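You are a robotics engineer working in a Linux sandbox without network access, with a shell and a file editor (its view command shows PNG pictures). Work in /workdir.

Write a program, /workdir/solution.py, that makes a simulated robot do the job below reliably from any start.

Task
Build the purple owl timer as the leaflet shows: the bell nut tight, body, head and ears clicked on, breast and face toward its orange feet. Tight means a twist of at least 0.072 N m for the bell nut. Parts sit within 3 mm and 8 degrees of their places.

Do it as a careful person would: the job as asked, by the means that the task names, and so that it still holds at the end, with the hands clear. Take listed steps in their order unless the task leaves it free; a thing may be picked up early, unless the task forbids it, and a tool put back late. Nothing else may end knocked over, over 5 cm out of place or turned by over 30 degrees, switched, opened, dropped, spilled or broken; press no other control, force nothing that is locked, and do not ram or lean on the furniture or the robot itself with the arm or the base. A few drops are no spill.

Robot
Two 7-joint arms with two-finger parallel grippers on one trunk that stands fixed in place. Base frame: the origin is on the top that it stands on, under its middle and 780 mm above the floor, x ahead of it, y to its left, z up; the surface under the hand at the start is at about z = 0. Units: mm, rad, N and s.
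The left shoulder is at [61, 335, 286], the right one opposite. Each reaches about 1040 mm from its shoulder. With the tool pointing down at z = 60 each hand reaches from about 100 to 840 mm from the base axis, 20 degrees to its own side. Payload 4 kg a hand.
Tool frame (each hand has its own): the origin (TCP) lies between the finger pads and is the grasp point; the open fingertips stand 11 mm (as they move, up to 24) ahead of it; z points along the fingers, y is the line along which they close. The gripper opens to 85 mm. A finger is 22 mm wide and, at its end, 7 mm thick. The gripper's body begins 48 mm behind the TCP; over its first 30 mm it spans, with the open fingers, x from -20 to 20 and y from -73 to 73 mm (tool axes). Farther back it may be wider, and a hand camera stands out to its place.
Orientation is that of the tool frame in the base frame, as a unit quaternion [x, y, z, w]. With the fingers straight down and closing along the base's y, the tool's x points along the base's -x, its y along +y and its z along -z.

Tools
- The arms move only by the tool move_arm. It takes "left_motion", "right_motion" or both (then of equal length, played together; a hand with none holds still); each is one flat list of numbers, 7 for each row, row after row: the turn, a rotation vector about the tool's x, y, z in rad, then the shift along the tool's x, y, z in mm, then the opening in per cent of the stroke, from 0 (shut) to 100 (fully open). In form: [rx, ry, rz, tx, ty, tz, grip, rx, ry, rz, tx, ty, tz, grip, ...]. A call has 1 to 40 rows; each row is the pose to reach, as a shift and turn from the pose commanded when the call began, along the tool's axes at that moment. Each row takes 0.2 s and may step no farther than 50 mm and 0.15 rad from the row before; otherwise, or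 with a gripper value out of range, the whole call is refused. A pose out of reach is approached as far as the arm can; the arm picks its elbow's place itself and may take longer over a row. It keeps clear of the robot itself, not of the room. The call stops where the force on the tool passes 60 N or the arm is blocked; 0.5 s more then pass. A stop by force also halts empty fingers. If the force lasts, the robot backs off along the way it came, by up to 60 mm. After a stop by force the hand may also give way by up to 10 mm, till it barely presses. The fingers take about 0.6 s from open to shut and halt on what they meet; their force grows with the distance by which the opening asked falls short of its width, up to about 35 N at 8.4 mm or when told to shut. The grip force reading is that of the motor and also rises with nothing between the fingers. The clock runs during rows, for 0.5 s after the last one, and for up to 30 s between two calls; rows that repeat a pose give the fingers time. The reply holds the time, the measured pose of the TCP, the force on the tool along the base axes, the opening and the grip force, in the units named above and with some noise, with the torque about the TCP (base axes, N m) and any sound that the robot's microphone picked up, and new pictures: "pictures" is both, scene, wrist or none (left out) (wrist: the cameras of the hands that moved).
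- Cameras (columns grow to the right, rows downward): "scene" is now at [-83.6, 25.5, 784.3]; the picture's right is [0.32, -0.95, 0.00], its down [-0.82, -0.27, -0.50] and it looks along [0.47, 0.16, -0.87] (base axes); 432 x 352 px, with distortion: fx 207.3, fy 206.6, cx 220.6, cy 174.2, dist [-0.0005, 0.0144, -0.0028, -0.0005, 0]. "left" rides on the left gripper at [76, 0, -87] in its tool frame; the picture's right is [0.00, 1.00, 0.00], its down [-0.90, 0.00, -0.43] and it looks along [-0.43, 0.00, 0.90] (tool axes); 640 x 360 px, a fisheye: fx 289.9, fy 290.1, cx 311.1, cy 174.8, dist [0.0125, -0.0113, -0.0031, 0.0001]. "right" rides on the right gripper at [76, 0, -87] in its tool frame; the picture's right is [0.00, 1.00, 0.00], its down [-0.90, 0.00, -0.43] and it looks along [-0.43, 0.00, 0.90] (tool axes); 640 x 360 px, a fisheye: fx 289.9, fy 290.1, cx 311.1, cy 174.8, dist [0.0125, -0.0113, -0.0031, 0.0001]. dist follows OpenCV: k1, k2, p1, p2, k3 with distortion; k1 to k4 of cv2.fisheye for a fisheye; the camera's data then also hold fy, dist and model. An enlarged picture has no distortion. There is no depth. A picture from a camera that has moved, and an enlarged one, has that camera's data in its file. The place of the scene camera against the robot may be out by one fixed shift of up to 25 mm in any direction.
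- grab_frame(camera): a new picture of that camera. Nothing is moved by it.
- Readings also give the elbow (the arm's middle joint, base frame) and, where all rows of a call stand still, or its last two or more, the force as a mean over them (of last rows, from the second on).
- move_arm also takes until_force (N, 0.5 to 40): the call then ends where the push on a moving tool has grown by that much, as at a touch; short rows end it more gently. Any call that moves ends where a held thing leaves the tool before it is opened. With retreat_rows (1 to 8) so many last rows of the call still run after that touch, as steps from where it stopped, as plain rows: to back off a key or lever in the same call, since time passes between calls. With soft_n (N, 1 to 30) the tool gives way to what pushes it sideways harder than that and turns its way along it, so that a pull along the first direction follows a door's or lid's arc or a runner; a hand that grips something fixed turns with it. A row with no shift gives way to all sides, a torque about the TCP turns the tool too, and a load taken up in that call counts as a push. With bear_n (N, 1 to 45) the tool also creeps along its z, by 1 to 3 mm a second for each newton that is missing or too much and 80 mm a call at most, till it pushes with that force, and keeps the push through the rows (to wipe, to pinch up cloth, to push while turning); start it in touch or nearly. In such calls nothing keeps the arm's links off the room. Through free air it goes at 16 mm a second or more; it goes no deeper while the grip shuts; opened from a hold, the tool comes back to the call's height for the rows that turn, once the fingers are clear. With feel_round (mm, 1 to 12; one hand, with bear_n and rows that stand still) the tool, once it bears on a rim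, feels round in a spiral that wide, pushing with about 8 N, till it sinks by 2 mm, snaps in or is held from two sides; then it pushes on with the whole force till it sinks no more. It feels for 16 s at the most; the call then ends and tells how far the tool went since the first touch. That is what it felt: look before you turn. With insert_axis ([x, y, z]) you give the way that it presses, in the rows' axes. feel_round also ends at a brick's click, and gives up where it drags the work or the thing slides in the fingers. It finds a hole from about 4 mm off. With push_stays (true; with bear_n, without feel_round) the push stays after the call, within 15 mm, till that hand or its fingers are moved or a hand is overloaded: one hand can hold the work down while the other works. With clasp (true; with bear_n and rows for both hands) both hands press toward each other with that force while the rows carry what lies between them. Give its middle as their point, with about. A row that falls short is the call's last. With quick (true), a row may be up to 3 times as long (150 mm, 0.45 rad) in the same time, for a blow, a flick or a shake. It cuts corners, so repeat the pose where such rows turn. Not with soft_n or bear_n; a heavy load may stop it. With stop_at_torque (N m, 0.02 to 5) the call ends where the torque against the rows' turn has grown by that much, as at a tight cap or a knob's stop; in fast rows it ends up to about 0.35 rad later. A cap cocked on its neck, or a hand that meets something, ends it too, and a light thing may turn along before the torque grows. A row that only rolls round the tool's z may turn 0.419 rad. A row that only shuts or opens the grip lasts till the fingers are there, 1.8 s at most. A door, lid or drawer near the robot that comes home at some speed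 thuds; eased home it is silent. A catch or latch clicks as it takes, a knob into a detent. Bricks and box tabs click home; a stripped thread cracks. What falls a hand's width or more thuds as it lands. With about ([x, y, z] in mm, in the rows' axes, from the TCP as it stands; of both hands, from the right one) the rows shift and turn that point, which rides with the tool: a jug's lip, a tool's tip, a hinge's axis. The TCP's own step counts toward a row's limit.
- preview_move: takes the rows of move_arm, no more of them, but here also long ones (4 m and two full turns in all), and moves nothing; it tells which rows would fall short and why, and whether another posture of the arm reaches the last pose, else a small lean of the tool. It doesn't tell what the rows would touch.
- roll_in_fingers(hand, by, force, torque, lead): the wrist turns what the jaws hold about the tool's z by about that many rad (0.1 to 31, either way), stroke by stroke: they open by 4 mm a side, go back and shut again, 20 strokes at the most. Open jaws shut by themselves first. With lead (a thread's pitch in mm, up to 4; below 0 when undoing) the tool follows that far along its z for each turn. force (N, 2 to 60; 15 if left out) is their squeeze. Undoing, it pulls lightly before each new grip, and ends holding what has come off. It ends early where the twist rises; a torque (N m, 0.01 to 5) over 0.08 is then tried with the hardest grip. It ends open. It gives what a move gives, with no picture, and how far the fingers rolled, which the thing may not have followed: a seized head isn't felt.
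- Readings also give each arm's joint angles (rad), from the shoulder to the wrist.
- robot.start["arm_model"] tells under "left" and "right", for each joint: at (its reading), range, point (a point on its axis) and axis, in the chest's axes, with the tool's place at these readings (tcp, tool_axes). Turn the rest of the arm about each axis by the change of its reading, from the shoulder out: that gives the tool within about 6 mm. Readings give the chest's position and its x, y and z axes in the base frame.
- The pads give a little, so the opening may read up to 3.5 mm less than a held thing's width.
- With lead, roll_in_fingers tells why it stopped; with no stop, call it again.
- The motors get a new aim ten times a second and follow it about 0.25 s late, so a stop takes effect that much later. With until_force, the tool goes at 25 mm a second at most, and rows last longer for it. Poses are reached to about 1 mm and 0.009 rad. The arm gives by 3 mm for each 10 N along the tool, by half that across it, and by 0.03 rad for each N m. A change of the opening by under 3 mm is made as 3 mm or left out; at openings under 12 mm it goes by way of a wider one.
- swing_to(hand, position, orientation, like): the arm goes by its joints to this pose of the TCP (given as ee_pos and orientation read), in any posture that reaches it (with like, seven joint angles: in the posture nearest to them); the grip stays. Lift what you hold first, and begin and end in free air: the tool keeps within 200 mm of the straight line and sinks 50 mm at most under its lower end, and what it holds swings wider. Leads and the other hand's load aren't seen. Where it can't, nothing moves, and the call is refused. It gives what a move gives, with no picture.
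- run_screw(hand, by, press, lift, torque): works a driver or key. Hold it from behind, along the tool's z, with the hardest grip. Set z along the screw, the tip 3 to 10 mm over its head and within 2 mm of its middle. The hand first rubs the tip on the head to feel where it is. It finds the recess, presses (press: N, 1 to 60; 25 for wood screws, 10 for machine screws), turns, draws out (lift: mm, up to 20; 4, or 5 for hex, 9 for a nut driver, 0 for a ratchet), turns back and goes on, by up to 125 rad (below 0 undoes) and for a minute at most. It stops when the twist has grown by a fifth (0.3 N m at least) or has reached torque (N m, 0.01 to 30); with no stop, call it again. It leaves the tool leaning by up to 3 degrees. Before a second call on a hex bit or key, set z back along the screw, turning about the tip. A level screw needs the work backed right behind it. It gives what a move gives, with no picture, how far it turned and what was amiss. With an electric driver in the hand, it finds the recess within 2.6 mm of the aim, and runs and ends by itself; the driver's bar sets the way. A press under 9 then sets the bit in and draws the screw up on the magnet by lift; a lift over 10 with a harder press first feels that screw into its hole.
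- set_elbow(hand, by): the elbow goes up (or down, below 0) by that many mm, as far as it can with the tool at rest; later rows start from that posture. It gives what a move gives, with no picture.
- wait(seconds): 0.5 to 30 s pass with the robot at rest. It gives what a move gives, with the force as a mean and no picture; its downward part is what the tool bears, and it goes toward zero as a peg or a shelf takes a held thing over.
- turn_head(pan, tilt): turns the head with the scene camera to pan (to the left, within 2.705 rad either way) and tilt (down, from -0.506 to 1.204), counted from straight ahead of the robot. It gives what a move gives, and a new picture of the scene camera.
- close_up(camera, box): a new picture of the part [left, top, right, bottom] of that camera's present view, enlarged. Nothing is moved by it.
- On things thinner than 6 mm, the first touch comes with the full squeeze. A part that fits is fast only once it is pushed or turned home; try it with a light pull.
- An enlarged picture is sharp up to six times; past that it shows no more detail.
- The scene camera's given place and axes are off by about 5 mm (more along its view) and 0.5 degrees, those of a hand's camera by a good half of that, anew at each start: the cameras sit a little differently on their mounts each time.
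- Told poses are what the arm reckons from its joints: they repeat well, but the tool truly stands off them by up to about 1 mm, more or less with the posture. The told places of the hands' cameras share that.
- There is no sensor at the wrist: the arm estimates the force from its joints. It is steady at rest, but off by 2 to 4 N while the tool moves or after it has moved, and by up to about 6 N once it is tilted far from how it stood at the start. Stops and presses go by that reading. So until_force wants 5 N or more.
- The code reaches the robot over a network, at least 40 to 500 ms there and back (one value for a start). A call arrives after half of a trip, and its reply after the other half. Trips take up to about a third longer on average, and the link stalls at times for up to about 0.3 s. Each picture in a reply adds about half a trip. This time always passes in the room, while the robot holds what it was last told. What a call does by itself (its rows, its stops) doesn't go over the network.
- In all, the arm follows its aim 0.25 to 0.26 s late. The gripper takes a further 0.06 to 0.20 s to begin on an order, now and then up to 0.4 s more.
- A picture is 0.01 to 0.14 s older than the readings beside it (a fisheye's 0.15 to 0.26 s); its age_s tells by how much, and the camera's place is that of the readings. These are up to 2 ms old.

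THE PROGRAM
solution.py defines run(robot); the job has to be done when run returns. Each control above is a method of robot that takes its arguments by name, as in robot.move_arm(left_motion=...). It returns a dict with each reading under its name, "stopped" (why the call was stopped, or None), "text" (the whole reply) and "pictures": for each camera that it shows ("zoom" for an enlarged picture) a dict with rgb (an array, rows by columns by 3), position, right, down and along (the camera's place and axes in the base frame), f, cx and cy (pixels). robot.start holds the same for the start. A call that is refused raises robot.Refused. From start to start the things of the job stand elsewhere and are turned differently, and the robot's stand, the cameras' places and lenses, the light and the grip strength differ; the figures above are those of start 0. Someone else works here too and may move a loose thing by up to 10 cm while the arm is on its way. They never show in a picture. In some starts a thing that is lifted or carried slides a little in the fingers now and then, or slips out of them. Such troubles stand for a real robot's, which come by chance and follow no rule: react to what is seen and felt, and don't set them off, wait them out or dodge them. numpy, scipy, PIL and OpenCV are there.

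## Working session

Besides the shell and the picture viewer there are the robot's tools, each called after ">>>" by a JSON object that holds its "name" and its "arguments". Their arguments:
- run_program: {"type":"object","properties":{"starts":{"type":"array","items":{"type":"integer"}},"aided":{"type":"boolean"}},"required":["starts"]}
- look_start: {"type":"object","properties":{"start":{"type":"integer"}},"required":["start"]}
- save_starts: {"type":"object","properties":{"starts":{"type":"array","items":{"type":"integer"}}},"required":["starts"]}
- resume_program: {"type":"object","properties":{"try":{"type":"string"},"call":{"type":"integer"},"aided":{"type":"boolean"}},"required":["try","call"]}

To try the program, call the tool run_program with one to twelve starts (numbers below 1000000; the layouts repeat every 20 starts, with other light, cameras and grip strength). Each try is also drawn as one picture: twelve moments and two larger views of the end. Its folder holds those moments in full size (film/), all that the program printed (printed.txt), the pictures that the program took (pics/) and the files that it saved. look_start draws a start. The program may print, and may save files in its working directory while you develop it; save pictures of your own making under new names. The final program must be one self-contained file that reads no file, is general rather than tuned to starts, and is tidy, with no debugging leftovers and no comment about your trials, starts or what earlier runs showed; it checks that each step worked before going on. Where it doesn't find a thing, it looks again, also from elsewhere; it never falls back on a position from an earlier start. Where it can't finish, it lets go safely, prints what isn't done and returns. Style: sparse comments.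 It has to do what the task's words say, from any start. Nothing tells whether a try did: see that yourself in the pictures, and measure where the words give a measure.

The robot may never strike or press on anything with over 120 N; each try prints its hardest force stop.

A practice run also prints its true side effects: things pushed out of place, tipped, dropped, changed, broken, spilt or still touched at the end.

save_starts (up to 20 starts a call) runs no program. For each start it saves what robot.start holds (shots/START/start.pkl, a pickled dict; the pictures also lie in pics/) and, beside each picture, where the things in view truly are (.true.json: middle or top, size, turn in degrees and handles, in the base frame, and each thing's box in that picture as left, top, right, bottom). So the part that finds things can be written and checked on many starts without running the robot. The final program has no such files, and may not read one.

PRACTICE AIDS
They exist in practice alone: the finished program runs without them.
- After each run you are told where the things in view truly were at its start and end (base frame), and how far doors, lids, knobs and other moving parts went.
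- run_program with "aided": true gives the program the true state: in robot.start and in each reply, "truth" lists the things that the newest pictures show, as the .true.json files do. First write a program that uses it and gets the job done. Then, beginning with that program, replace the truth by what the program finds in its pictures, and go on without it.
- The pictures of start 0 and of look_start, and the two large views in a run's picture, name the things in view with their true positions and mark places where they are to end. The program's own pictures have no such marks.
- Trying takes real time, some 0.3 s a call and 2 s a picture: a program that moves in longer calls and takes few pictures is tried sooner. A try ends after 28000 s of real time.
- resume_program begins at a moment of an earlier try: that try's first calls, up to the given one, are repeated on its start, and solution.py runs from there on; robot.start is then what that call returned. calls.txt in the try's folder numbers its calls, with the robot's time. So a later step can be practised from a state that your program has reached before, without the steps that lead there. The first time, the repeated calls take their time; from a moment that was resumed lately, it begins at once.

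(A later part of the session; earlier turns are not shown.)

```bash
cd /workdir; cat src/f_job.py; cat dev/debug.py; cat dev/build.sh dev/log.sh
```

```text
# ---------------------------------------------------------------- the job

TILTS = np.radians([0, 6, 12, 18, 24])
PARKS = {"left": (300, 640, 330), "right": (330, -300, 350)}


class Job:
    def __init__(self, robot):
        self.robot = robot
        self.hands = [Hand(robot, side) for side in ("left", "right")]
        self.parts = leaflet()
        self.base, self.hand = self.parts[0], None

    @property
    def board(self):
        return self.base.pose[2, 3]

    def obstacles(self, but=None):
        return np.concatenate([apply(p.pose, p.shape.cloud) for p in self.parts if p is not but and p.pose is not None])

    def free_place(self, but=None):
        """A bare place on the board, in front of the base."""
        points = self.obstacles(but)[::5, :2]
        places = apply(self.base.pose, [(x, y, 0) for x in range(-130, -50, 10) for y in range(-60, 130, 10)])
        room = [min(norm(points - p[:2], axis=1).min(), 60) - 0.05 * norm(p - self.base.pose[:3, 3]) for p in places]
        return places[np.argmax(room)]

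    def use(self, hand):
        """Parks the other arm and makes this one the working hand."""
        if hand is self.hand:
            return
        for other in self.hands:
            if other is not hand:
                park = np.r_[PARKS[other.side], other.easy_yaw(np.array(PARKS[other.side])), 0]
                other.go(above(other.spot, max(0, 260 - other.spot[2])), park, rest=0)
        self.hand = hand
        if hand.mount is None:
            place = self.free_place()
            self.travel(np.r_[place + (0, 0, 95), -np.pi, 0] + (50, 0, 0, 0, 0), opening=85)
            print("calibration", hand.calibrate())

    def route(self, start, end, held=None):
        """The stops of a way that passes over everything between two spots."""
        points = self.obstacles(held)
        way = np.linspace(start, end, 2 + int(norm(end[:2] - start[:2]) / 40))
        tilt = max(abs(start[4]), abs(end[4]))
        under = 36 + 12 * tilt + (held.hold if held else 0)
        wide = max(held.radius + 12, held.width / 2 + 32) if held else 75
        needs = []
        for a, b in itertools.pairwise(way[:, :2]):
            along = np.clip((points[:, :2] - a) @ (b - a) / (norm(b - a) ** 2 + 1e-9), 0, 1)
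            aside = norm(points[:, :2] - a - along[:, None] * (b - a), axis=1)
            needs.append(max(points[aside < wide, 2].max(initial=self.board + (4 if held else 60)) + under,
                             points[aside < 130, 2].max(initial=0) - 50 + 110 * tilt))
        needs = np.maximum([max(start[2], needs[0]), *needs], [*needs, max(end[2], needs[-1])])
        way[:, 2] = np.minimum(np.maximum.accumulate(needs), np.maximum.accumulate(needs[::-1])[::-1])
        return [way[0], *way, way[-1], end]

    def travel(self, end, held=None, **options):
        self.hand.go(*self.route(self.hand.spot, end, held), **options)

    def view(self, part, margin=10):
        return self.hand.look(apply(part.pose, part.height / 2 * Z), np.hypot(part.radius, part.height / 2) + margin)

    def among(self, view, part):
        """The view, with the other parts near part as things that may hide it."""
        view.blockers[1:] = [(p.shape, p.pose) for p in self.parts
                             if p is not part and p.pose is not None and norm(p.pose[:2, 3] - part.pose[:2, 3]) < 110]
        return view

    def measure(self, part, view, shift):
        """Takes part's pose from the view, if it is there. What is fitted to it goes along."""
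        turn = 0.12 * (part.grips is not None)
        seen, score = fit(self.among(view, part), part.shape, part.pose, (shift, shift, 0, 0, 0, turn),
                          (9, 9, 0, 0, 0, 3 * turn), step=1 if part.radius > 27 else 0.5)
        print(part.name, "seen", seen[:3, 3].round(1), round(np.degrees(yaw_of(seen)), 1), round(score, 2))
        if score > 0.33:
            change = seen @ inv(part.pose)
            for p in [p for p in self.parts if p.fitted] if part.fitted else [part]:
                p.pose = change @ p.pose
        return score > 0.33

    def options(self, part, T, tilt, opening, drops):
        """For each yaw at which part can be held at T: the cost, the yaw and the height at which to let go."""
        points = self.obstacles(part)
        points = points[(norm(points[:, :2] - T[:2, 3], axis=1) < 125) & (points[:, 2] > T[2, 3] + part.hold - 8)]
        out = []
        for yaw in yaw_of(T) + (ANY_YAW if part.grips is None else part.grips):
            gaps = [clearance(tool_at(above(part.spot(T, yaw, tilt), drop)), opening, points) for drop in drops]
            cost, drop = min((8 / (gap + 0.01) + 0.2 * (drop - drops[0]), drop) for gap, drop in zip(gaps, drops))
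            out.append((cost, yaw, drop))
        return out

    def plan(self, part, target, tilts=TILTS, drops=(0,)):
        """Chooses the hand; returns its spots for taking part and for letting it go at target, or None."""
        plans = []
        for tilt in tilts:
            if plans and min(p[0] for p in plans) < 12 * tilt + 2:
                break
            ends = ((part.pose, self.options(part, part.pose, tilt, part.width + 12, (0,))),
                    (target, self.options(part, target, tilt, part.width + 5, drops)))
            for hand in self.hands:
                picks, puts = [], []
                for found, (T, options) in zip((picks, puts), ends):
                    easy = hand.easy_yaw(T[:3, 3])
                    for cost, yaw, drop in options:
                        spot = above(part.spot(T, easy + wrap(yaw - easy), tilt), drop)
                        strain = max(hand.strain(spot), hand.strain(above(spot, 60)))
                        found.append((cost + 4 * strain if strain < 1 else np.inf, spot, drop))
                pairs = zip(picks, puts) if part.grips is not None else itertools.product(picks, puts)
                for (a, pick, _), (b, put, drop) in pairs:
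                    if a + b < 16:
                        turn = abs(put[3] - pick[3])
                        extra = 0.2 * abs(pick[3] - hand.spot[3]) + 0.3 * turn + (turn > 0.06) + (hand is not self.hand)
                        plans.append((a + b + 12 * tilt + extra, hand, pick, put, drop))
        plans.sort(key=lambda p: p[0])
        for _ in range(10):
            if not plans:
                break
            cost, hand, pick, put, drop = plans[0]
            self.use(hand)
            if hand.reaches(*self.route(hand.spot, pick), *self.route(pick, put, part)):
                print(part.name, "plan", round(cost, 1), hand.side, pick.round(2), put.round(2), drop)
                return pick, put, drop
            plans = [p for p in plans if p[1] is not hand or abs(p[2][3:] - pick[3:]) @ (1, 3) > 0.3]
        return None

    def pick(self, part, spot):
        """Takes part and returns its pose in the tool's frame."""
        hand, before = self.hand, part.pose
        self.travel(above(spot, part.height - part.hold + 22), opening=part.width + 14)
        if not self.measure(part, self.view(part), 6):
            raise Trouble(f"the {part.name} is not where it was")
        spot = part.spot(part.pose, spot[3] + wrap(yaw_of(part.pose) - yaw_of(before)), spot[4])
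        hand.go(above(spot, part.height - part.hold + 8), rest=0)
        if hand.lower(spot, 9, 5) > 2.5:
            raise Trouble(f"the hand met something on its way down to the {part.name}")
        if not -4 < hand.shut() - part.width < 2:
            raise Trouble(f"the fingers missed the {part.name}")
        grasp = inv(hand.tool) @ part.pose
        grasp[1, 3] = 0
        self.in_hand(part, grasp)
        return grasp

    def in_hand(self, part, grasp):
        part.pose = self.hand.tool @ grasp
        view = self.view(part, 6)
        pinch = view.tool @ pose((fingertip(part.width) - 4) * Z)
        turn = 0.1 * (part.grips is not None and part.width > 10)
        same = fit(view, part.shape, view.tool @ grasp, (0, 0, 0, 0, 0, 0), (0.4, 0.4, 0.4, 0, 0, turn / 5), frame=pinch)[1]
        seen, score = fit(view, part.shape, view.tool @ grasp, (4, 0, 4, 0, 0.15, 0), (3, 0.4, 3, 0, 0.1, turn),
                          frame=pinch, step=1 if part.radius > 27 else 0.6)
        change = inv(pinch) @ seen @ inv(view.tool @ grasp) @ pinch
        print(part.name, "in hand", change[:3, 3].round(2), np.degrees(turn_of(change)).round(1), round(score, 2), "same", round(same, 2), "SLID?" * int(score > same + 0.1))
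        return inv(view.tool) @ seen

    def let_go(self, part):
        self.hand.move(opening=max(part.width + 5, 13), rest=2)
        self.hand.move(above(self.hand.spot, part.height - part.hold + 4), pace=8, rest=0)

    def set_down(self, part, spot):
        self.travel(above(spot, 14), part)
        self.hand.lower(above(spot, -2), 6)
        self.let_go(part)

    def fit_part(self, part):
        plan = self.plan(part, part.place, TILTS[:1] if "nut" in part.name else TILTS, part.drops)
        if plan is None:
            stand = pose(self.free_place(part))
            plan = self.plan(part, stand)
            if plan is None:
                raise Trouble(f"no arm reaches the {part.name}")
            self.pick(part, plan[0])
            self.set_down(part, plan[1])
            part.pose = stand
            return
        pick, put, drop = plan
        hand, parent = self.hand, part.parent
        grasp = self.pick(part, pick)
        points = self.obstacles(part)
        under = points[norm(points[:, :2] - part.place[:2, 3], axis=1) < part.radius + 3]
        entry = under[:, 2].max() - part.place[2, 3]
        ahead = (30 + part.radius / 3 - 100 * put[4]) * np.array([np.cos(put[3]), np.sin(put[3]), 0, 0, 0])
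        self.travel(above(put, entry - drop + 20) + ahead, part)
        part.pose = hand.tool @ grasp
        self.measure(parent, self.view(parent), 3)
        spot = np.r_[0, 0, 0, put[3:]]
        if part.grips is not None:
            spot[3] += wrap(yaw_of(part.place @ inv(grasp)) - spot[3])
        spot[:3] = part.place[:3, 3] - apply(tool_at(spot), grasp[:3, 3])
        self.travel(above(spot, entry + 6), part)
        self.in_hand(part, grasp)
        left = hand.lower(above(spot, drop - 2))
        print(part.name, "down to", (hand.tool[:3, 3] - spot[:3]).round(2), hand.reading("ft_force"))
        if part.push:
            hand.move(above(spot, -12), pace=1.5, until_force=part.push)
            print(part.name, "pushed to", (hand.tool[:3, 3] - spot[:3]).round(2), hand.reading("ft_force"))
            hand.move(above(hand.spot, 5))
        if "nut" in part.name:
            self.screw(part, spot)
        self.let_go(part)
        part.pose = part.place
        self.travel(above(spot, entry + 25), opening=70)
        view = self.view(parent, 15)
        self.measure(parent, view, 3)
        part.pose = part.place
        seen, score = fit(self.among(view, part), part.shape, part.pose, (1, 1, 12, 0, 0, 0),
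                          (0.7, 0.7, 9, 0.01, 0.01, 0.05 * (part.grips is not None)))
        print(part.name, "sits", (inv(part.place) @ seen)[:3, 3].round(2), np.degrees(turn_of(inv(part.place) @ seen)).round(1), round(score, 2))
        part.fitted = True

    def screw(self, part, spot):
        hand = self.hand
        for by, torque in [(16, 0.1)] * 6 + [(0.6, 0.14)]:
            if torque == 0.1 and hand.reply["stopped"] and "twist" in hand.reply["stopped"]:
                continue
            if hand.width > part.width + 3:
                hand.opening = hand.width
                hand.go(np.r_[spot[:2], spot[2] + 2.5, hand.spot[3:]], pace=3)
            hand.reply = self.robot.roll_in_fingers(hand=hand.side, by=by, lead=1.0, torque=torque, force=25)
            hand.resync()

    def build(self):
        self.survey()
        for part in self.parts:
            for _ in range(6):
                if part.fitted:
                    break
                try:
                    self.fit_part(part)
                except Trouble as trouble:
                    print("trouble:", trouble)
                    self.recover(part)
            else:
                raise Trouble("gave up")


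def run(robot):
    Job(robot).build()


# ---- development only
import pickle, time, sys
np.set_printoptions(precision=2, suppress=True, linewidth=200)
_fit, _n = fit, [0]


def fit(view, shape, T, *a, **k):
    t0 = time.process_time()
    found, score = _fit(view, shape, T, *a, **k)
    img = np.ascontiguousarray(view.rgb[:, :, ::-1])
    for P, c in ((T, (0, 0, 255)), (found, (0, 255, 0))):
        pts = view.edges(shape, P)[0]
        for u, v in view.project(apply(P, pts)):
            cv2.circle(img, (int(round(u * 4)), int(round(v * 4))), 4, c, -1, cv2.LINE_AA, 2)
    _n[0] += 1
    who = sys._getframe(1).f_code.co_name
    cv2.putText(img, f"{who} {score:.2f} {time.process_time() - t0:.1f}s", (5, 630), 0, 0.8, (255, 255, 255), 2)
    cv2.imwrite(f"fit{_n[0]:03d}.jpg", img)
    return found, score


class Spy:
    def __init__(self, robot):
        self.r, self.start, self.Refused, self.n = robot, robot.start, robot.Refused, 0

    def __getattr__(self, name):
        def call(**k):
            self.n += 1
            r = getattr(self.r, name)(**k)
            if name == "close_up":
                pickle.dump({a: b for a, b in r["pictures"]["zoom"].items() if a != "rgb"}, open(f"cam{self.n:03d}.pkl", "wb"))
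            elif name == "preview_move":
                if "short" in r["text"]:
                    print("   ", self.n, r["text"][:300])
            else:
                side = "left" if "left_motion" in k or k.get("hand") == "left" else "right"
                extra = {a: b for a, b in r.items() if not a.startswith(("left", "right", "chest", "head", "stopped in")) and a not in ("pictures", "truth", "text", "t") and b}
                print("   ", self.n, name, f"t={r.get('t')}", side[0], r.get(side + "_ee_pos"), "F", r.get(side + "_ft_force"), "w", r.get(side + "_width"), extra or "")
            return r
        return call


NAMES = {"base": ("timer base", 6), "spring barrel": ("spring barrel", 0), "bridge": ("gear bridge", -10.5), "bell": ("timer bell", 0),
         "body": ("owl body", 0), "head": ("owl head", 4), "wing": ("owl wing", 0), "ear": ("ear tuft", 0)}


def true_survey(self):
    things = list(self.robot.start.get("truth") or self.robot.r.grab_frame(camera="scene")["truth"])
    things = sorted(things, key=lambda t: -t["centre"][1])
    for p in self.parts:
        name, dx = NAMES.get(p.name, (p.name, 0))
        t = next((t for t in things if t["name"] == name), None)
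        if t is None:
            p.pose = pose(np.array([345, 62, 36]) + next((*(np.array(t["centre"][:2]) - (195, 222)), 0) for t in things if t["name"] == "gold gear"))
            continue
        things.remove(t)
        yaw = np.radians(t["yaw"] + 90)
        p.pose = pose((*t["centre"][:2], t["foot_top_z"][0]), yaw * Z) @ pose(dx * X)


def true_recover(self, part):
    hand = self.hand
    hand.move(opening=max(30, hand.width + 6), rest=2)
    hand.move(above(hand.spot, max(0, 230 - hand.spot[2])), opening=85)
    hand.move(pictures="both")
    name, dx = NAMES.get(part.name, (part.name, 0))
    things = [t for t in hand.reply["truth"] if t["name"] == name]
    if not things:
        hand.move(np.r_[hand.spot[:2], 300, hand.spot[3], 0.3], pictures="both")
        things = [t for t in hand.reply["truth"] if t["name"] == name]
    others = [p for p in self.parts if p.name == part.name and p is not part]
    if others and things:
        things = [max(things, key=lambda t: norm(others[0].pose[:2, 3] - t["centre"][:2]))]
    print("TRUE", things)
    if not things or things[0]["tilt"] > 10 or things[0]["foot_top_z"][0] > 38:
        print("LOST OR TIPPED: skipping")
        if things:
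            cv2.imwrite(f"tipped_{part.name}.jpg", hand.look(np.array(things[0]["centre"]), 50).rgb[:, :, ::-1])
        if part.name in ("body", "head"):
            raise Trouble("lost or tipped")
        self.parts = [p for p in self.parts if p is not part]
        part.fitted = True
        return
    t = things[0]
    part.pose = pose((*t["centre"][:2], t["foot_top_z"][0]), np.radians(t["yaw"] + 90) * Z) @ pose(dx * X)


if TRUTH:
    Job.survey = true_survey
    Job.recover = true_recover


def run(robot):
    job = Job(Spy(robot))
    try:
        job.build()
    except Trouble as e:
        print("TROUBLE", e)
#!/bin/bash
# usage: build.sh final | truth | debug
cd /workdir
cat src/[a-z]_*.py > solution.py
if [ "$1" != final ]; then
  [ "$1" = truth ] && echo -e "\nTRUTH = True" >> solution.py || echo -e "\nTRUTH = False" >> solution.py
  cat dev/debug.py >> solution.py
  [ -n "$2" ] && cat "$2" >> solution.py
fi
python -c "import solution"
#!/bin/bash
sed -e "s/; the commanded pose now lies on the row's line, as far along as the tool got//; s/the force on the tool changed by as much as was asked/FORCE/; s/move_arm //; s/; the commanded pose is now the measured one//" $1/printed.txt | cut -c1-260
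```

```bash
cd /workdir; ls runs | tail -30; for s in 1 2; do echo "=== $s"; dev/log.sh runs/013_start$s | grep -v "^ *[0-9]* t=.*[0-9] $" | cut -c1-170; done
```

```text
002_start1
003_start0
004_start0
005_start0
006_start0
007_start0
008_start0
008_start2
009_start0
010_start0
010_start1
010_start2
010_start3
011_start3
012_start3
013_start1
013_start10
013_start11
013_start14
013_start19
013_start2
013_start4
013_start5
013_start6
013_start7
013_start8
013_start9
=== 1
calibration 0.7922063768230041
white gear plan 11.1 right [194.78 374.88  65.68  -1.68   0.1 ] [370.08 160.58  92.68  -0.73   0.1 ] 5
white gear seen [194.6 377.6  36. ] -0.0 0.58
white gear in hand [-1.99  0.04  2.2 ] [0. 5. 0.] 0.31 same 0.34 
base seen [344.4 162.8  36. ] 0.0 0.7
white gear in hand [-0.93  0.08  0.91] [ 0.   0.7 -0. ] 0.41 same 0.4 
white gear down to [0.84 0.51 6.  ] [ 2.1 -0.6  2. ]
base seen [343.3 162.3  36. ] -1.0 0.71
white gear sits [-0.39  0.19  1.69] [ 0.1 -0.1 -0. ] 0.41
red gear plan 10.4 right [193.06 426.02  66.63  -1.88   0.31] [360.2  171.86 101.63  -1.9    0.31] 13
red gear seen [195.1 432.9  36. ] -0.0 0.64
red gear in hand [-0.74  0.08 -0.24] [ 0.   0.5 -0. ] 0.47 same 0.27 SLID?
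base seen [344.1 162.4  36. ] -0.7 0.73
red gear in hand [-1.96  0.12  1.63] [ 0.  1. -0.] 0.53 same 0.48 
red gear down to [ 0.04 -0.11 10.55] [ 0.4  0.  -1.4]
base seen [344.1 162.5  36. ] -1.0 0.69
red gear sits [-0.09  0.07  1.93] [ 0.1 -0.1 -0. ] 0.51
gold gear plan 5.2 right [195.   322.    64.85  -1.47   0.  ] [358.81 145.38  99.85  -1.48   0.  ] 13
gold gear seen [194.8 322.3  36. ] -0.0 0.59
gold gear in hand [-1.41  0.06  1.7 ] [ 0.  -0.2  0. ] 0.51 same 0.49 
base seen [343.6 162.   36. ] -1.0 0.7
gold gear in hand [-0.62  0.05  0.69] [-0.   0.3  0. ] 0.54 same 0.54 
gold gear down to [ 0.25 -0.27 10.6 ] [-1.2  1.5 -0.8]
base seen [343.4 162.2  36. ] -0.9 0.69
gold gear sits [-0.15 -0.66 -1.68] [-0.  -0.1  0. ] 0.49
spring barrel plan 4.0 right [205.   112.    66.1   -3.25   0.  ] [343.43 162.2  100.1   -3.26   0.  ] 12
spring barrel seen [205.1 112.6  36. ] -0.0 0.78
spring barrel in hand [-0.22  0.04  0.07] [-0.  -0.1 -0. ] 0.54 same 0.54 
base seen [344.1 162.1  36. ] -0.8 0.71
spring barrel in hand [ 0.05  0.05 -0.31] [ 0.   0.5 -0. ] 0.62 same 0.63 
spring barrel down to [-0.23 -0.19  9.8 ] [ 0.3  0.4 -0.1]
base seen [344.1 162.   36. ] -2.1 0.69
spring barrel sits [-0.51  0.21 -0.31] [-0.2  0.1 -0. ] 0.64
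bridge plan 3.2 right [205.5   27.    64.78  -3.23   0.  ] [344.06 162.05  99.78  -3.26   0.  ] 0
bridge seen [205.3  27.6  36. ] 0.6 0.7
bridge in hand [-0.4   0.04  0.05] [ 0.  -0.  -0.1] 0.59 same 0.59 
base seen [344.3 161.9  36. ] -0.8 0.71
bridge in hand [-0.27  0.04 -0.2 ] [-0.  -0.5 -0.1] 0.65 same 0.65 
bridge down to [-0.28  0.28 -0.2 ] [-0.8 -1.5  2.8]
base seen [344.1 162.   36. ] -0.9 0.69
bridge sits [-0.29  0.18  0.04] [-0.   0.1  0.1] 0.67
bell plan 4.8 right [273.35 346.05  60.4   -2.62   0.1 ] [342.25 162.18 100.    -3.26   0.1 ] 0
bell seen [275.1 347.5  36. ] -0.0 0.59
bell in hand [-0.16  0.06 -0.  ] [ 0.   0.5 -0. ] 0.57 same 0.55 
base seen [344.1 161.9  36. ] -7.1 0.69
bell in hand [-0.95  0.11  1.04] [ 0.  -0.2  0. ] 0.57 same 0.57 
bell down to [0.46 0.18 0.4 ] [-0.3 -1.9  3.8]
base seen [344.4 161.9  36. ] -0.7 0.7
bell sits [0.5  0.24 0.76] [-0.3 -0.7  0. ] 0.57
calibration 0.7326858231155793
bell nut plan 9.1 left [275.   427.    62.27  -2.2    0.  ] [344.42 161.92 111.87  -2.21   0.  ] 0
bell nut seen [275.6 426.6  36. ] -0.0 0.43
bell nut in hand [-1.32  0.41  2.2 ] [ 0.   0.2 -0. ] 0.37 same 0.34 
base seen [344.5 160.9  36. ] -1.3 0.73
bell nut in hand [-1.56  0.41  2.56] [-0.   2.8  0. ] 0.4 same 0.35 
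    117 t=230.2 l [344.0, 161.3, 117.7] F [0.5, -1.4, 1.0] w 17.8 {'stopped': "stopped in row 8 (left hand): FORCE"}
    118 t=231.7 l [344.0, 161.3, 117.7] F [0.4, -1.5, 0.7] w 17.8 {'stopped': "stopped in row 3 (left hand): FORCE"}
bell nut down to [-0.29  0.62  5.8 ] [ 0.4 -1.5  0.7]
    119 roll_in_fingers t=294.9 l [343.9, 163.2, 115.3] F [0.8, -2.5, -1.5] w 27.6 {'fingers rolled': 16.005, 'strokes': 6}
    121 roll_in_fingers t=358.0 l [345.8, 163.7, 112.9] F [0.4, -0.8, -0.5] w 27.6 {'fingers rolled': 14.661, 'strokes': 6}
    123 roll_in_fingers t=410.2 l [345.2, 161.9, 112.6] F [1.4, -1.9, -1.8] w 27.6 {'stopped': 'the twist at the wrist rose to the torque asked for', 'fingers rolled': 6.
    125 roll_in_fingers t=423.8 l [345.2, 159.9, 114.6] F [1.2, -1.6, -0.2] w 26.2 {'stopped': 'the twist at the wrist rose to the torque asked for', 'fingers rolled': 0.
base seen [345.2 161.3  36. ] -0.1 0.74
bell nut sits [-0.26 -0.1  -1.05] [ 0.1 -0.   0. ] 0.68
body plan 2.0 left [375.   397.   108.23  -2.2    0.  ] [345.24 161.26 124.23  -2.2    0.  ] 0
body seen [375.6 396.8  36. ] -0.4 0.68
body in hand [-0.37  0.49  1.13] [-0.   0.2  0. ] 0.66 same 0.66 
base seen [345.6 161.3  36. ] -0.8 0.72
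body in hand [-0.46  0.5   1.26] [ 0.   0.1 -0.1] 0.67 same 0.67 
    141 t=459.8 l [345.4, 161.7, 125.6] F [0.5, -0.9, 1.4] w 53.9 {'stopped': "stopped in row 23 (left hand): FORCE"}
body down to [-0.25  0.13  1.5 ] [-0.3 -0.5  7.8]
    143 t=464.7 l [345.7, 161.6, 120.8] F [-5.0, 1.7, 32.1] w 53.9 {'heard': 'snap'}
body pushed to [-0.05  0.13 -3.2 ] [-5.   1.7 32.1]
base seen [345.7 161.7  36. ] -1.3 0.51
body sits [-0.23 -0.41 -0.66] [-0.  -0.1 -0.5] 0.69
wing plan 5.3 left [385.    67.    94.29  -3.14   0.  ] [346.68 206.32 126.29  -3.16   0.  ] 0
wing seen [385.7  66.6  36. ] 0.4 0.68
wing in hand [-0.02  0.22  1.55] [-0.  -1.7  0. ] 0.39 same 0.39 
body seen [344.7 161.4  52. ] -1.8 0.71
wing in hand [ 0.73  0.07 -0.19] [ 0.   5.4 -0. ] 0.38 same 0.42 
wing down to [0.03 0.68 0.  ] [-0.1 -1.1  7.1]
body seen [344.5 161.1  52. ] -1.5 0.71
wing sits [-0.7  -0.29 -0.87] [0.2 0.7 0.9] 0.67
wing plan 5.1 left [385.     7.    94.29  -3.14   0.  ] [343.35 116.49 126.29  -3.17   0.  ] 0
wing seen [386.    6.4  36. ] 0.0 0.67
wing in hand [-0.84 -0.26  1.66] [-0.  -1.5  0. ] 0.53 same 0.44 
body seen [345.2 160.3  52. ] -1.6 0.67
wing in hand [-2.2   0.25  5.28] [-0.  -1.3 -0. ] 0.43 same 0.25 SLID?
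    176 t=529.8 l [344.2, 114.2, 137.0] F [0.4, 0.5, 2.1] w 5.9 {'stopped': "stopped in row 14 (left hand): FORCE"}
    177 t=531.4 l [343.7, 114.7, 137.0] F [1.1, 0.5, 2.2] w 5.9 {'stopped': "stopped in row 3 (left hand): FORCE"}
wing down to [-0.56 -0.98 10.5 ] [1.1 0.5 2.2]
body seen [345.2 160.7  52. ] -1.4 0.69
wing sits [-0.59 -0.07 -3.47] [-0.3 -0.1  0.1] 0.67
head plan 5.8 left [380.   276.    67.82  -3.14   0.  ] [345.22 160.68 137.79  -3.17   0.  ] 0
head seen [380.4 275.5  36. ] -0.2 0.64
head in hand [-0.54 -0.04  0.42] [-0.  -0.1  0.8] 0.61 same 0.61 
body seen [344.5 160.7  52. ] -1.3 0.59
head in hand [-0.46 -0.05  0.4 ] [-0.  -0.   1.1] 0.6 same 0.6 
    193 t=560.6 l [343.6, 161.0, 139.2] F [0.6, -0.6, 1.1] w 56.0 {'stopped': "stopped in row 7 (left hand): FORCE"}
head down to [0.31 0.05 1.01] [-0.8 -0.3  7.6]
    195 t=565.3 l [344.4, 161.1, 134.4] F [-3.5, 4.4, 27.9] w 56.0 {'heard': 'snap'}
head pushed to [ 0.91  0.35 -3.59] [-3.5  4.4 27.9]
body seen [343.7 160.7  52. ] -1.5 0.57
head sits [-0.39  1.25 -1.09] [ 0.1 -1.6  0.4] 0.46
ear plan 6.1 left [305.    57.    61.84  -3.14   0.  ] [344.02 174.52 168.81  -3.17   0.  ] 0
ear seen [305.6  56.5  36. ] -0.0 0.69
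ear in hand [-0.02  0.16 -0.84] [-0.  -1.3  0. ] 0.54 same 0.48 
head seen [344.8 159.6 105.4] 3.9 0.33
ear in hand [-0.27  0.2  -0.46] [ 0.  -1.1 -0. ] 0.61 same 0.6 
    212 t=596.9 l [344.5, 174.8, 171.9] F [-0.5, -0.6, 2.0] w 14.0 {'stopped': "stopped in row 7 (left hand): FORCE"}
    213 t=598.6 l [344.9, 174.6, 171.9] F [0.5, -0.4, 1.3] w 14.0 {'stopped': "stopped in row 4 (left hand): FORCE"}
ear down to [1.08 0.03 3.73] [ 0.5 -0.4  1.3]
    214 t=601.8 l [345.2, 175.7, 168.6] F [-0.3, -0.2, 3.4] w 14.0 {'stopped': "stopped in row 11 (left hand): FORCE", 'heard': 'snap'}
ear pushed to [1.38 1.13 0.43] [-0.3 -0.2  3.4]
head seen [346.2 158.6 105.4] 7.8 0.22
ear sits [-0.58 -1.34  2.99] [-0.1 -0.   0. ] 0.29
ear plan 7.1 left [305.     5.    61.84  -3.67   0.  ] [345.86 144.6  167.02  -3.7    0.  ] 0
ear seen [305.2   4.3  36. ] -0.0 0.62
ear in hand [-1.58  0.27  2.04] [ 0.   0.6 -0. ] 0.48 same 0.47 
head seen [343.6 157.6 105.4] 0.8 0.15
ear in hand [-0.6   0.24  0.43] [-0.  -0.8  0. ] 0.51 same 0.49 
    231 t=631.6 l [346.5, 143.9, 175.9] F [0.6, -2.0, 1.3] w 14.0 {'stopped': "stopped in row 4 (left hand): FORCE"}
    232 t=633.2 l [346.9, 143.6, 175.8] F [0.3, -1.6, 1.0] w 14.0 {'stopped': "stopped in row 3 (left hand): FORCE"}
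ear down to [ 0.81 -0.85  8.53] [ 0.3 -1.6  1. ]
    233 t=637.2 l [348.6, 142.1, 168.4] F [1.3, -1.8, 0.6] w 13.3 {'stopped': "stopped in row 15 (left hand): FORCE"}
ear pushed to [ 2.51 -2.35  1.13] [ 1.3 -1.8  0.6]
    235 t=640.4 l [348.8, 142.0, 173.5] F [1.0, -1.4, -1.0] w 18.5 {'heard': 'thud'}
head seen [346.9 163.3 105.4] -0.9 0.15
ear sits [-0.73 -1.3  -4.1 ] [ 0.1 -0.1 -0. ] 0.18
=== 2
calibration 0.46792153497205186
    7 right hand would fall short: row 9, 10, 11 (row 9: the arm would meet the robot's body; short by 39.0 mm and 0.0 rad; another posture of the arm reaches the last po
    8 right hand would fall short: row 7, 8, 9, 10, 11 (row 7: the arm would meet the other arm; short by 12.0 mm and 0.157 rad; another posture of the arm reaches the la
    9 right hand would fall short: row 7, 8, 9, 10, 11 (row 7: the arm would meet the other arm; short by 12.0 mm and 0.192 rad; another posture of the arm reaches the la
white gear plan 9.5 right [195.   277.    64.85  -1.05   0.  ] [368.5   62.    91.85  -0.73   0.  ] 5
white gear seen [192.4 275.5  36. ] -0.0 0.5
white gear in hand [-0.22  0.08  2.61] [-0.  -7.4  0. ] 0.11 same 0.08 
base seen [341.9  62.   36. ] -2.2 0.42
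white gear in hand [-2.19  0.06  0.31] [0.  1.3 0. ] 0.12 same 0.07 
    21 t=38.3 r [366.1, 61.8, 93.2] F [0.3, 0.2, 2.9] w 11.5 {'stopped': "stopped in row 11 (right hand): FORCE"}
white gear down to [1.32 0.54 5.6 ] [-0.3 -0.6  6.7]
base seen [341.2  61.6  36. ] -2.1 0.46
white gear sits [-0.42  0.21  3.47] [-0.  -0.1 -0. ] 0.44
red gear plan 5.5 right [195.   332.    64.85  -1.68   0.  ] [360.49  76.65  99.85  -1.71   0.  ] 13
red gear seen [192.6 331.5  36. ] -0.0 0.69
red gear in hand [-0.03  0.02 -1.63] [0.  6.7 0. ] 0.13 same 0.08 
base seen [341.2  64.2  36. ] -0.2 0.45
red gear in hand [-0.78  0.01  1.2 ] [ 0. -5. -0.] 0.12 same 0.1 
    38 t=62.1 r [360.2, 80.2, 104.7] F [-1.8, -0.8, 2.2] w 11.5 {'stopped': "stopped in row 6 (right hand): FORCE"}
    39 t=63.4 r [360.5, 80.4, 104.7] F [-1.6, -0.6, 1.3] w 11.5 {'stopped': "stopped in row 3 (right hand): FORCE"}
red gear down to [ 0.55  0.92 18.4 ] [-1.6 -0.6  1.3]
base seen [340.1  60.8  36. ] 2.5 0.46
red gear sits [  1.06   0.02 -11.95] [-0.   0.2  0. ] 0.36
gold gear plan 5.2 right [195.   222.    64.85  -1.47   0.  ] [355.84  44.6   99.85  -1.42   0.  ] 13
gold gear seen [192.1 221.6  36. ] -0.0 0.53
gold gear in hand [-1.32 -0.01 -0.9 ] [-0.   7.2  0. ] 0.14 same 0.12 
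base seen [339.4  63.   36. ] 3.0 0.45
gold gear in hand [ 1.54  0.02 -1.36] [-0.  -2.1  0. ] 0.11 same 0.1 
    55 t=83.8 r [355.4, 46.9, 105.2] F [-0.2, -0.6, 1.6] w 11.5 {'stopped': "stopped in row 6 (right hand): FORCE"}
    56 t=85.1 r [355.5, 47.0, 105.2] F [-0.4, -0.4, 1.9] w 11.5 {'stopped': "stopped in row 3 (right hand): FORCE"}
gold gear down to [ 0.19  0.51 18.3 ] [-0.4 -0.4  1.9]
base seen [339.   62.9  36. ] -1.2 0.5
gold gear sits [ -0.2    0.07 -12.97] [-0.  -0.1 -0. ] 0.29
spring barrel plan 4.0 right [205.    12.    66.1   -3.25   0.  ] [338.95  62.87 100.1   -3.27   0.  ] 12
spring barrel seen [204.3  13.9  36. ] -0.0 0.63
spring barrel in hand [4.5  0.29 1.74] [ 0.  -8.5 -0. ] 0.13 same 0.07 
base seen [342.1  63.9  36. ] -0.2 0.36
spring barrel in hand [ 5.15 -0.01 -5.75] [-0.   9.9  0. ] 0.15 same 0.09 
    72 t=106.2 r [343.1, 63.3, 124.1] F [-0.1, -2.7, 2.0] w 21.7 {'stopped': "stopped in row 6 (right hand): FORCE"}
    73 t=109.2 r [343.4, 63.2, 104.6] F [0.1, -0.9, 1.6] w 21.7 {'stopped': "stopped in row 12 (right hand): FORCE"}
    74 t=110.6 r [343.3, 63.1, 104.4] F [1.0, 0.5, 1.2] w 21.7 {'stopped': "stopped in row 4 (right hand): FORCE"}
spring barrel down to [ 1.01 -0.8  16.2 ] [1.  0.5 1.2]
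base seen [343.7  65.   36. ] 0.5 0.49
spring barrel sits [ 0.19  0.31 16.09] [-0.2 -0.1  0. ] 0.62
bridge plan 3.2 right [205.5  -73.    64.78  -3.23   0.  ] [343.68  64.96  99.78  -3.22   0.  ] 0
bridge seen [205. -71.  36.] 0.2 0.49
bridge in hand [-0.79 -0.12  0.49] [-0.  -1.9 -0.2] 0.19 same 0.16 
base seen [344.6  64.1  36. ] -0.2 0.47
bridge in hand [-2.71 -0.21  5.44] [-0.   3.   0.2] 0.21 same 0.16 
    90 t=131.6 r [344.3, 63.3, 116.6] F [-0.8, -1.4, 3.3] w 16.7 {'stopped': "stopped in row 9 (right hand): FORCE"}
    91 t=132.9 r [344.3, 63.3, 116.2] F [0.5, -0.7, 2.6] w 16.7 {'stopped': "stopped in row 4 (right hand): FORCE"}
bridge down to [-0.41 -0.77 16.5 ] [ 0.5 -0.7  2.6]
base seen [344.1  64.8  36. ] 1.6 0.48
bridge sits [ 0.28  0.49 12.76] [-0.  -0.2 -0.3] 0.42
bell plan 2.6 right [275.   247.    59.56  -3.25   0.  ] [344.05  64.82  99.16  -3.22   0.  ] 0
bell seen [276.2 248.7  36. ] -0.0 0.34
bell in hand [ 1.63 -0.14 -5.15] [0. 2. 0.] 0.16 same 0.12 
base seen [345.3  64.3  36. ] 0.6 0.46
bell in hand [-3.64 -0.34  3.39] [-0.  -0.6 -0. ] 0.17 same 0.13 
    107 t=153.9 r [344.6, 64.9, 116.3] F [-1.4, -1.0, 2.3] w 41.9 {'stopped': "stopped in row 7 (right hand): FORCE"}
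    108 t=155.4 r [343.8, 64.2, 112.3] F [-0.9, -0.6, 1.7] w 41.9 {'stopped': "stopped in row 4 (right hand): FORCE"}
    109 t=156.8 r [344.1, 64.3, 112.4] F [-1.0, -0.4, 1.1] w 41.9 {'stopped': "stopped in row 4 (right hand): FORCE"}
bell down to [-0.64 -0.01 13.1 ] [-1.  -0.4  1.1]
base seen [346.3  64.2  36. ] -3.3 0.42
bell sits [-0.43  1.11 10.9 ] [ 0. -0.  0.] 0.28
bell nut plan 5.4 right [275.   327.    62.27  -3.25   0.  ] [346.26  64.17 111.87  -3.2    0.  ] 0
bell nut seen [274.6 329.1  36. ] -0.0 0.41
bell nut in hand [ 4.12  0.03 -0.88] [ 0.  -6.5  0. ] 0.16 same 0.1 
base seen [347.2  64.1  36. ] 1.8 0.42
bell nut in hand [ 4.66 -0.02 -1.77] [ 0.  -4.9 -0. ] 0.17 same 0.09 
    125 t=177.6 r [346.9, 64.5, 123.6] F [0.8, -0.6, 1.4] w 18.0 {'stopped': "stopped in row 5 (right hand): FORCE"}
    126 t=178.8 r [346.9, 64.7, 123.5] F [1.5, -0.6, 1.3] w 18.0 {'stopped': "stopped in row 3 (right hand): FORCE"}
bell nut down to [-0.05  0.59 12.7 ] [ 1.5 -0.6  1.3]
    127 roll_in_fingers t=240.2 r [346.7, 62.1, 122.8] F [-1.4, -0.2, 2.6] w 27.6 {'fingers rolled': 15.184, 'strokes': 6}
trouble: the right arm fell short of [347.  64. 113.]
TRUE [{'name': 'bell nut', 'centre': [347.0, 58.0, 104.0], 'size': [18.0, 18.0, 11.0], 'yaw': 130.0, 'tilt': 6, 'foot_top_z': [97.0, 111.0]}]
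LOST OR TIPPED: skipping
calibration 0.8268198626752795
body plan 3.0 left [375.   297.   108.23  -2.2    0.  ] [347.17  64.1  124.23  -2.17   0.  ] 0
body seen [375.1 297.4  36. ] 0.1 0.68
body in hand [-0.82 -0.19  0.36] [-0.   0.3  0.4] 0.65 same 0.63 
base seen [344.7  63.6  36. ] 0.4 0.6
body in hand [-0.89 -0.13  0.43] [0.  0.4 0.2] 0.67 same 0.67 
    149 t=281.1 l [344.3, 62.4, 125.5] F [0.6, -0.4, 1.0] w 53.9 {'stopped': "stopped in row 23 (left hand): FORCE"}
body down to [ 0.43 -0.83  1.41] [-0.5  1.1  7.1]
    151 t=284.9 l [344.8, 62.4, 121.1] F [-3.6, 3.0, 27.6] w 53.9 {'heard': 'snap'}
body pushed to [ 0.53 -0.53 -2.79] [-3.6  3.  27.6]
    154 t=289.8 l [344.4, 63.3, 125.5] F [-0.5, -0.7, -1.6] w 60.5 {'stopped': 'stopped in row 2 (left hand): the held thing left the tool'}
base seen [342.8  60.3  36. ] -0.9 0.27
body sits [-1.41 -0.47 -0.61] [ 0.3 -0.6 -1.1] 0.68
wing plan 5.3 left [385.   -33.    94.29  -3.14   0.  ] [344.42 108.19 126.29  -3.13   0.  ] 0
wing seen [385.5 -32.9  36. ] -0.0 0.69
wing in hand [-1.87  0.34  3.02] [-0.   2.2 -0. ] 0.53 same 0.51 
body seen [343.4  62.8  52. ] -1.3 0.72
wing in hand [-0.98  0.14  1.37] [ 0.  -0.1  0. ] 0.41 same 0.36 
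wing down to [ 0.62 -0.49  0.  ] [-0.3 -1.3  1.9]
body seen [343.3  62.6  52. ] -1.8 0.72
wing sits [ 0.39 -0.53  0.27] [-0.1  0.6  1.5] 0.63
wing plan 5.1 left [385.   -93.    94.29  -3.14   0.  ] [341.93  17.99 126.29  -3.17   0.  ] 0
wing seen [385.2 -93.2  36. ] 0.8 0.65
wing in hand [-0.08  0.09  0.21] [-0.  -1.6 -0. ] 0.57 same 0.51 
body seen [343.8  62.4  52. ] -1.8 0.66
wing in hand [-2.08  0.06  2.7 ] [ 0.  -1.2  0. ] 0.49 same 0.44 
wing down to [ 0.73 -0.1  -0.6 ] [-1.9  0.1  3. ]
body seen [343.7  62.5  52. ] -0.8 0.68
wing sits [ 0.01  0.33 -0.08] [ 0.1  0.6 -0.7] 0.63
head plan 3.5 left [380.   176.    67.82  -3.14   0.  ] [343.66  62.54 137.82  -3.16   0.  ] 0
head seen [379.8 176.1  36. ] 0.1 0.58
head in hand [ 0.66  0.14 -0.32] [-0.   0.9 -0.1] 0.62 same 0.6 
body seen [343.3  62.6  52. ] -4.9 0.55
head in hand [ 0.51  0.14 -0.29] [-0.   0.5 -0.1] 0.61 same 0.6 
    200 t=356.7 l [343.6, 62.8, 141.3] F [0.5, -0.1, 0.1] w 56.1 {'stopped': "stopped in row 7 (left hand): FORCE"}
    201 t=358.1 l [343.8, 62.7, 141.4] F [0.8, -0.4, -0.2] w 56.1 {'stopped': "stopped in row 4 (left hand): FORCE"}
head down to [0.43 0.07 3.6 ] [ 0.8 -0.4 -0.2]
head pushed to [ 1.33 -1.03  2.2 ] [-4.7  4.3 30. ]
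body seen [343.8  61.7  52. ] -1.6 0.56
head sits [-0.56 -1.19  4.08] [ 0.2 -0.4  0.7] 0.33
ear plan 6.0 left [305.   -43.    61.84  -3.25   0.  ] [344.23  75.23 169.83  -3.27   0.  ] 0
ear seen [305.  -42.9  36. ] -0.0 0.65
ear in hand [-1.67 -0.    2.05] [0.  0.8 0. ] 0.48 same 0.48 
head seen [340.   58.9 106. ] 5.6 0.39
ear in hand [-1.67  0.02  1.9 ] [ 0.   0.5 -0. ] 0.54 same 0.52 
    219 t=384.2 l [338.9, 72.5, 175.9] F [1.1, 0.3, 0.4] w 13.9 {'stopped': "stopped in row 6 (left hand): FORCE"}
    220 t=385.6 l [339.6, 73.3, 175.6] F [1.2, 0.7, 0.5] w 13.9 {'stopped': "stopped in row 4 (left hand): FORCE"}
ear down to [1.53 0.79 5.12] [1.2 0.7 0.5]
    221 t=388.5 l [339.0, 73.5, 172.3] F [0.7, 1.1, 0.3] w 13.6 {'stopped': "stopped in row 12 (left hand): FORCE", 'heard': 'snap'}
ear pushed to [0.93 0.99 1.82] [0.7 1.1 0.3]
head seen [340.9  61.6 106. ] 4.2 0.29
ear sits [-0.2  -0.89  9.12] [ 0.2 -0.1  0. ] 0.09
ear plan 6.1 left [305.   -95.    61.84  -3.87   0.  ] [341.34  45.47 169.81  -3.88   0.  ] 0
ear seen [305.1 -95.1  36. ] -0.0 0.6
ear in hand [-1.41  0.09  1.36] [-0.   0.8  0. ] 0.53 same 0.49 
head seen [341.8  62.3 106. ] 7.4 0.21
ear in hand [-0.6   0.05  0.28] [-0.   0.2 -0. ] 0.55 same 0.55 
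    238 t=411.3 l [342.5, 44.7, 180.6] F [0.2, -1.4, 0.2] w 13.9 {'stopped': "stopped in row 5 (left hand): FORCE"}
    239 t=412.8 l [342.7, 43.9, 180.2] F [0.7, -1.4, 1.0] w 13.9 {'stopped': "stopped in row 4 (left hand): FORCE"}
ear down to [ 1.37 -1.58  9.72] [ 0.7 -1.4  1. ]
    240 t=416.1 l [344.0, 40.0, 177.1] F [-0.7, -0.6, 0.9] w 13.9 {'stopped': "stopped in row 13 (left hand): FORCE"}
ear pushed to [ 2.67 -5.48  6.62] [-0.7 -0.6  0.9]
    242 t=418.5 l [343.7, 40.6, 182.0] F [0.3, 0.4, -2.2] w 18.9 {'heard': 'thud'}
head seen [340.9  62.  106. ] -0.0 0.23
ear sits [1.29 1.05 6.03] [-0.1  0.2  0. ] 0.13
```

```bash
cd /workdir; for s in 1 2 4 5 6 7 8 9 10 11 14 19; do echo -n "$s: "; grep calibration runs/013_start$s/printed.txt | cut -c12-17 | tr '\n' ' '; echo; done; cat dev/mont.py; ls runs/013_start1/fit* | wc -l; python dev/mont.py /tmp/m.png 3 520 runs/013_start2/fit001.jpg runs/013_start2/fit002.jpg runs/013_start2/fit004.jpg runs/013_start1/fit001.jpg runs/013_start4/fit001.jpg runs/013_start5/fit001.jpg
```

```text
1:  0.792  0.732 
2:  0.467  0.826 
4:  0.509 
5:  0.481 
6:  0.537  0.586 
7:  0.803 
8:  0.798  0.838 
9:  0.575 
10:  0.568  0.584 
11:  0.548  0.503 
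14:  0.533  0.460 
19:  0.544  0.526 
import sys
from PIL import Image, ImageDraw
out, cols, size = sys.argv[1], int(sys.argv[2]), int(sys.argv[3])
fs = sys.argv[4:]
ims=[Image.open(f).convert('RGB') for f in fs]
h=max(int(i.height*size/i.width) for i in ims)
W = Image.new('RGB', (size*cols, h*((len(fs)+cols-1)//cols)))
for k, (f,im) in enumerate(zip(fs,ims)):
    im = im.resize((size, int(im.height*size/im.width)), Image.LANCZOS)
    ImageDraw.Draw(im).text((3, 3), '/'.join(f.split('/')[-3:]).replace('runs/','').replace('pics/','')[:-4], fill='yellow')
    W.paste(im, (size*(k % cols), h*(k//cols)))
W.save(out)
106
```

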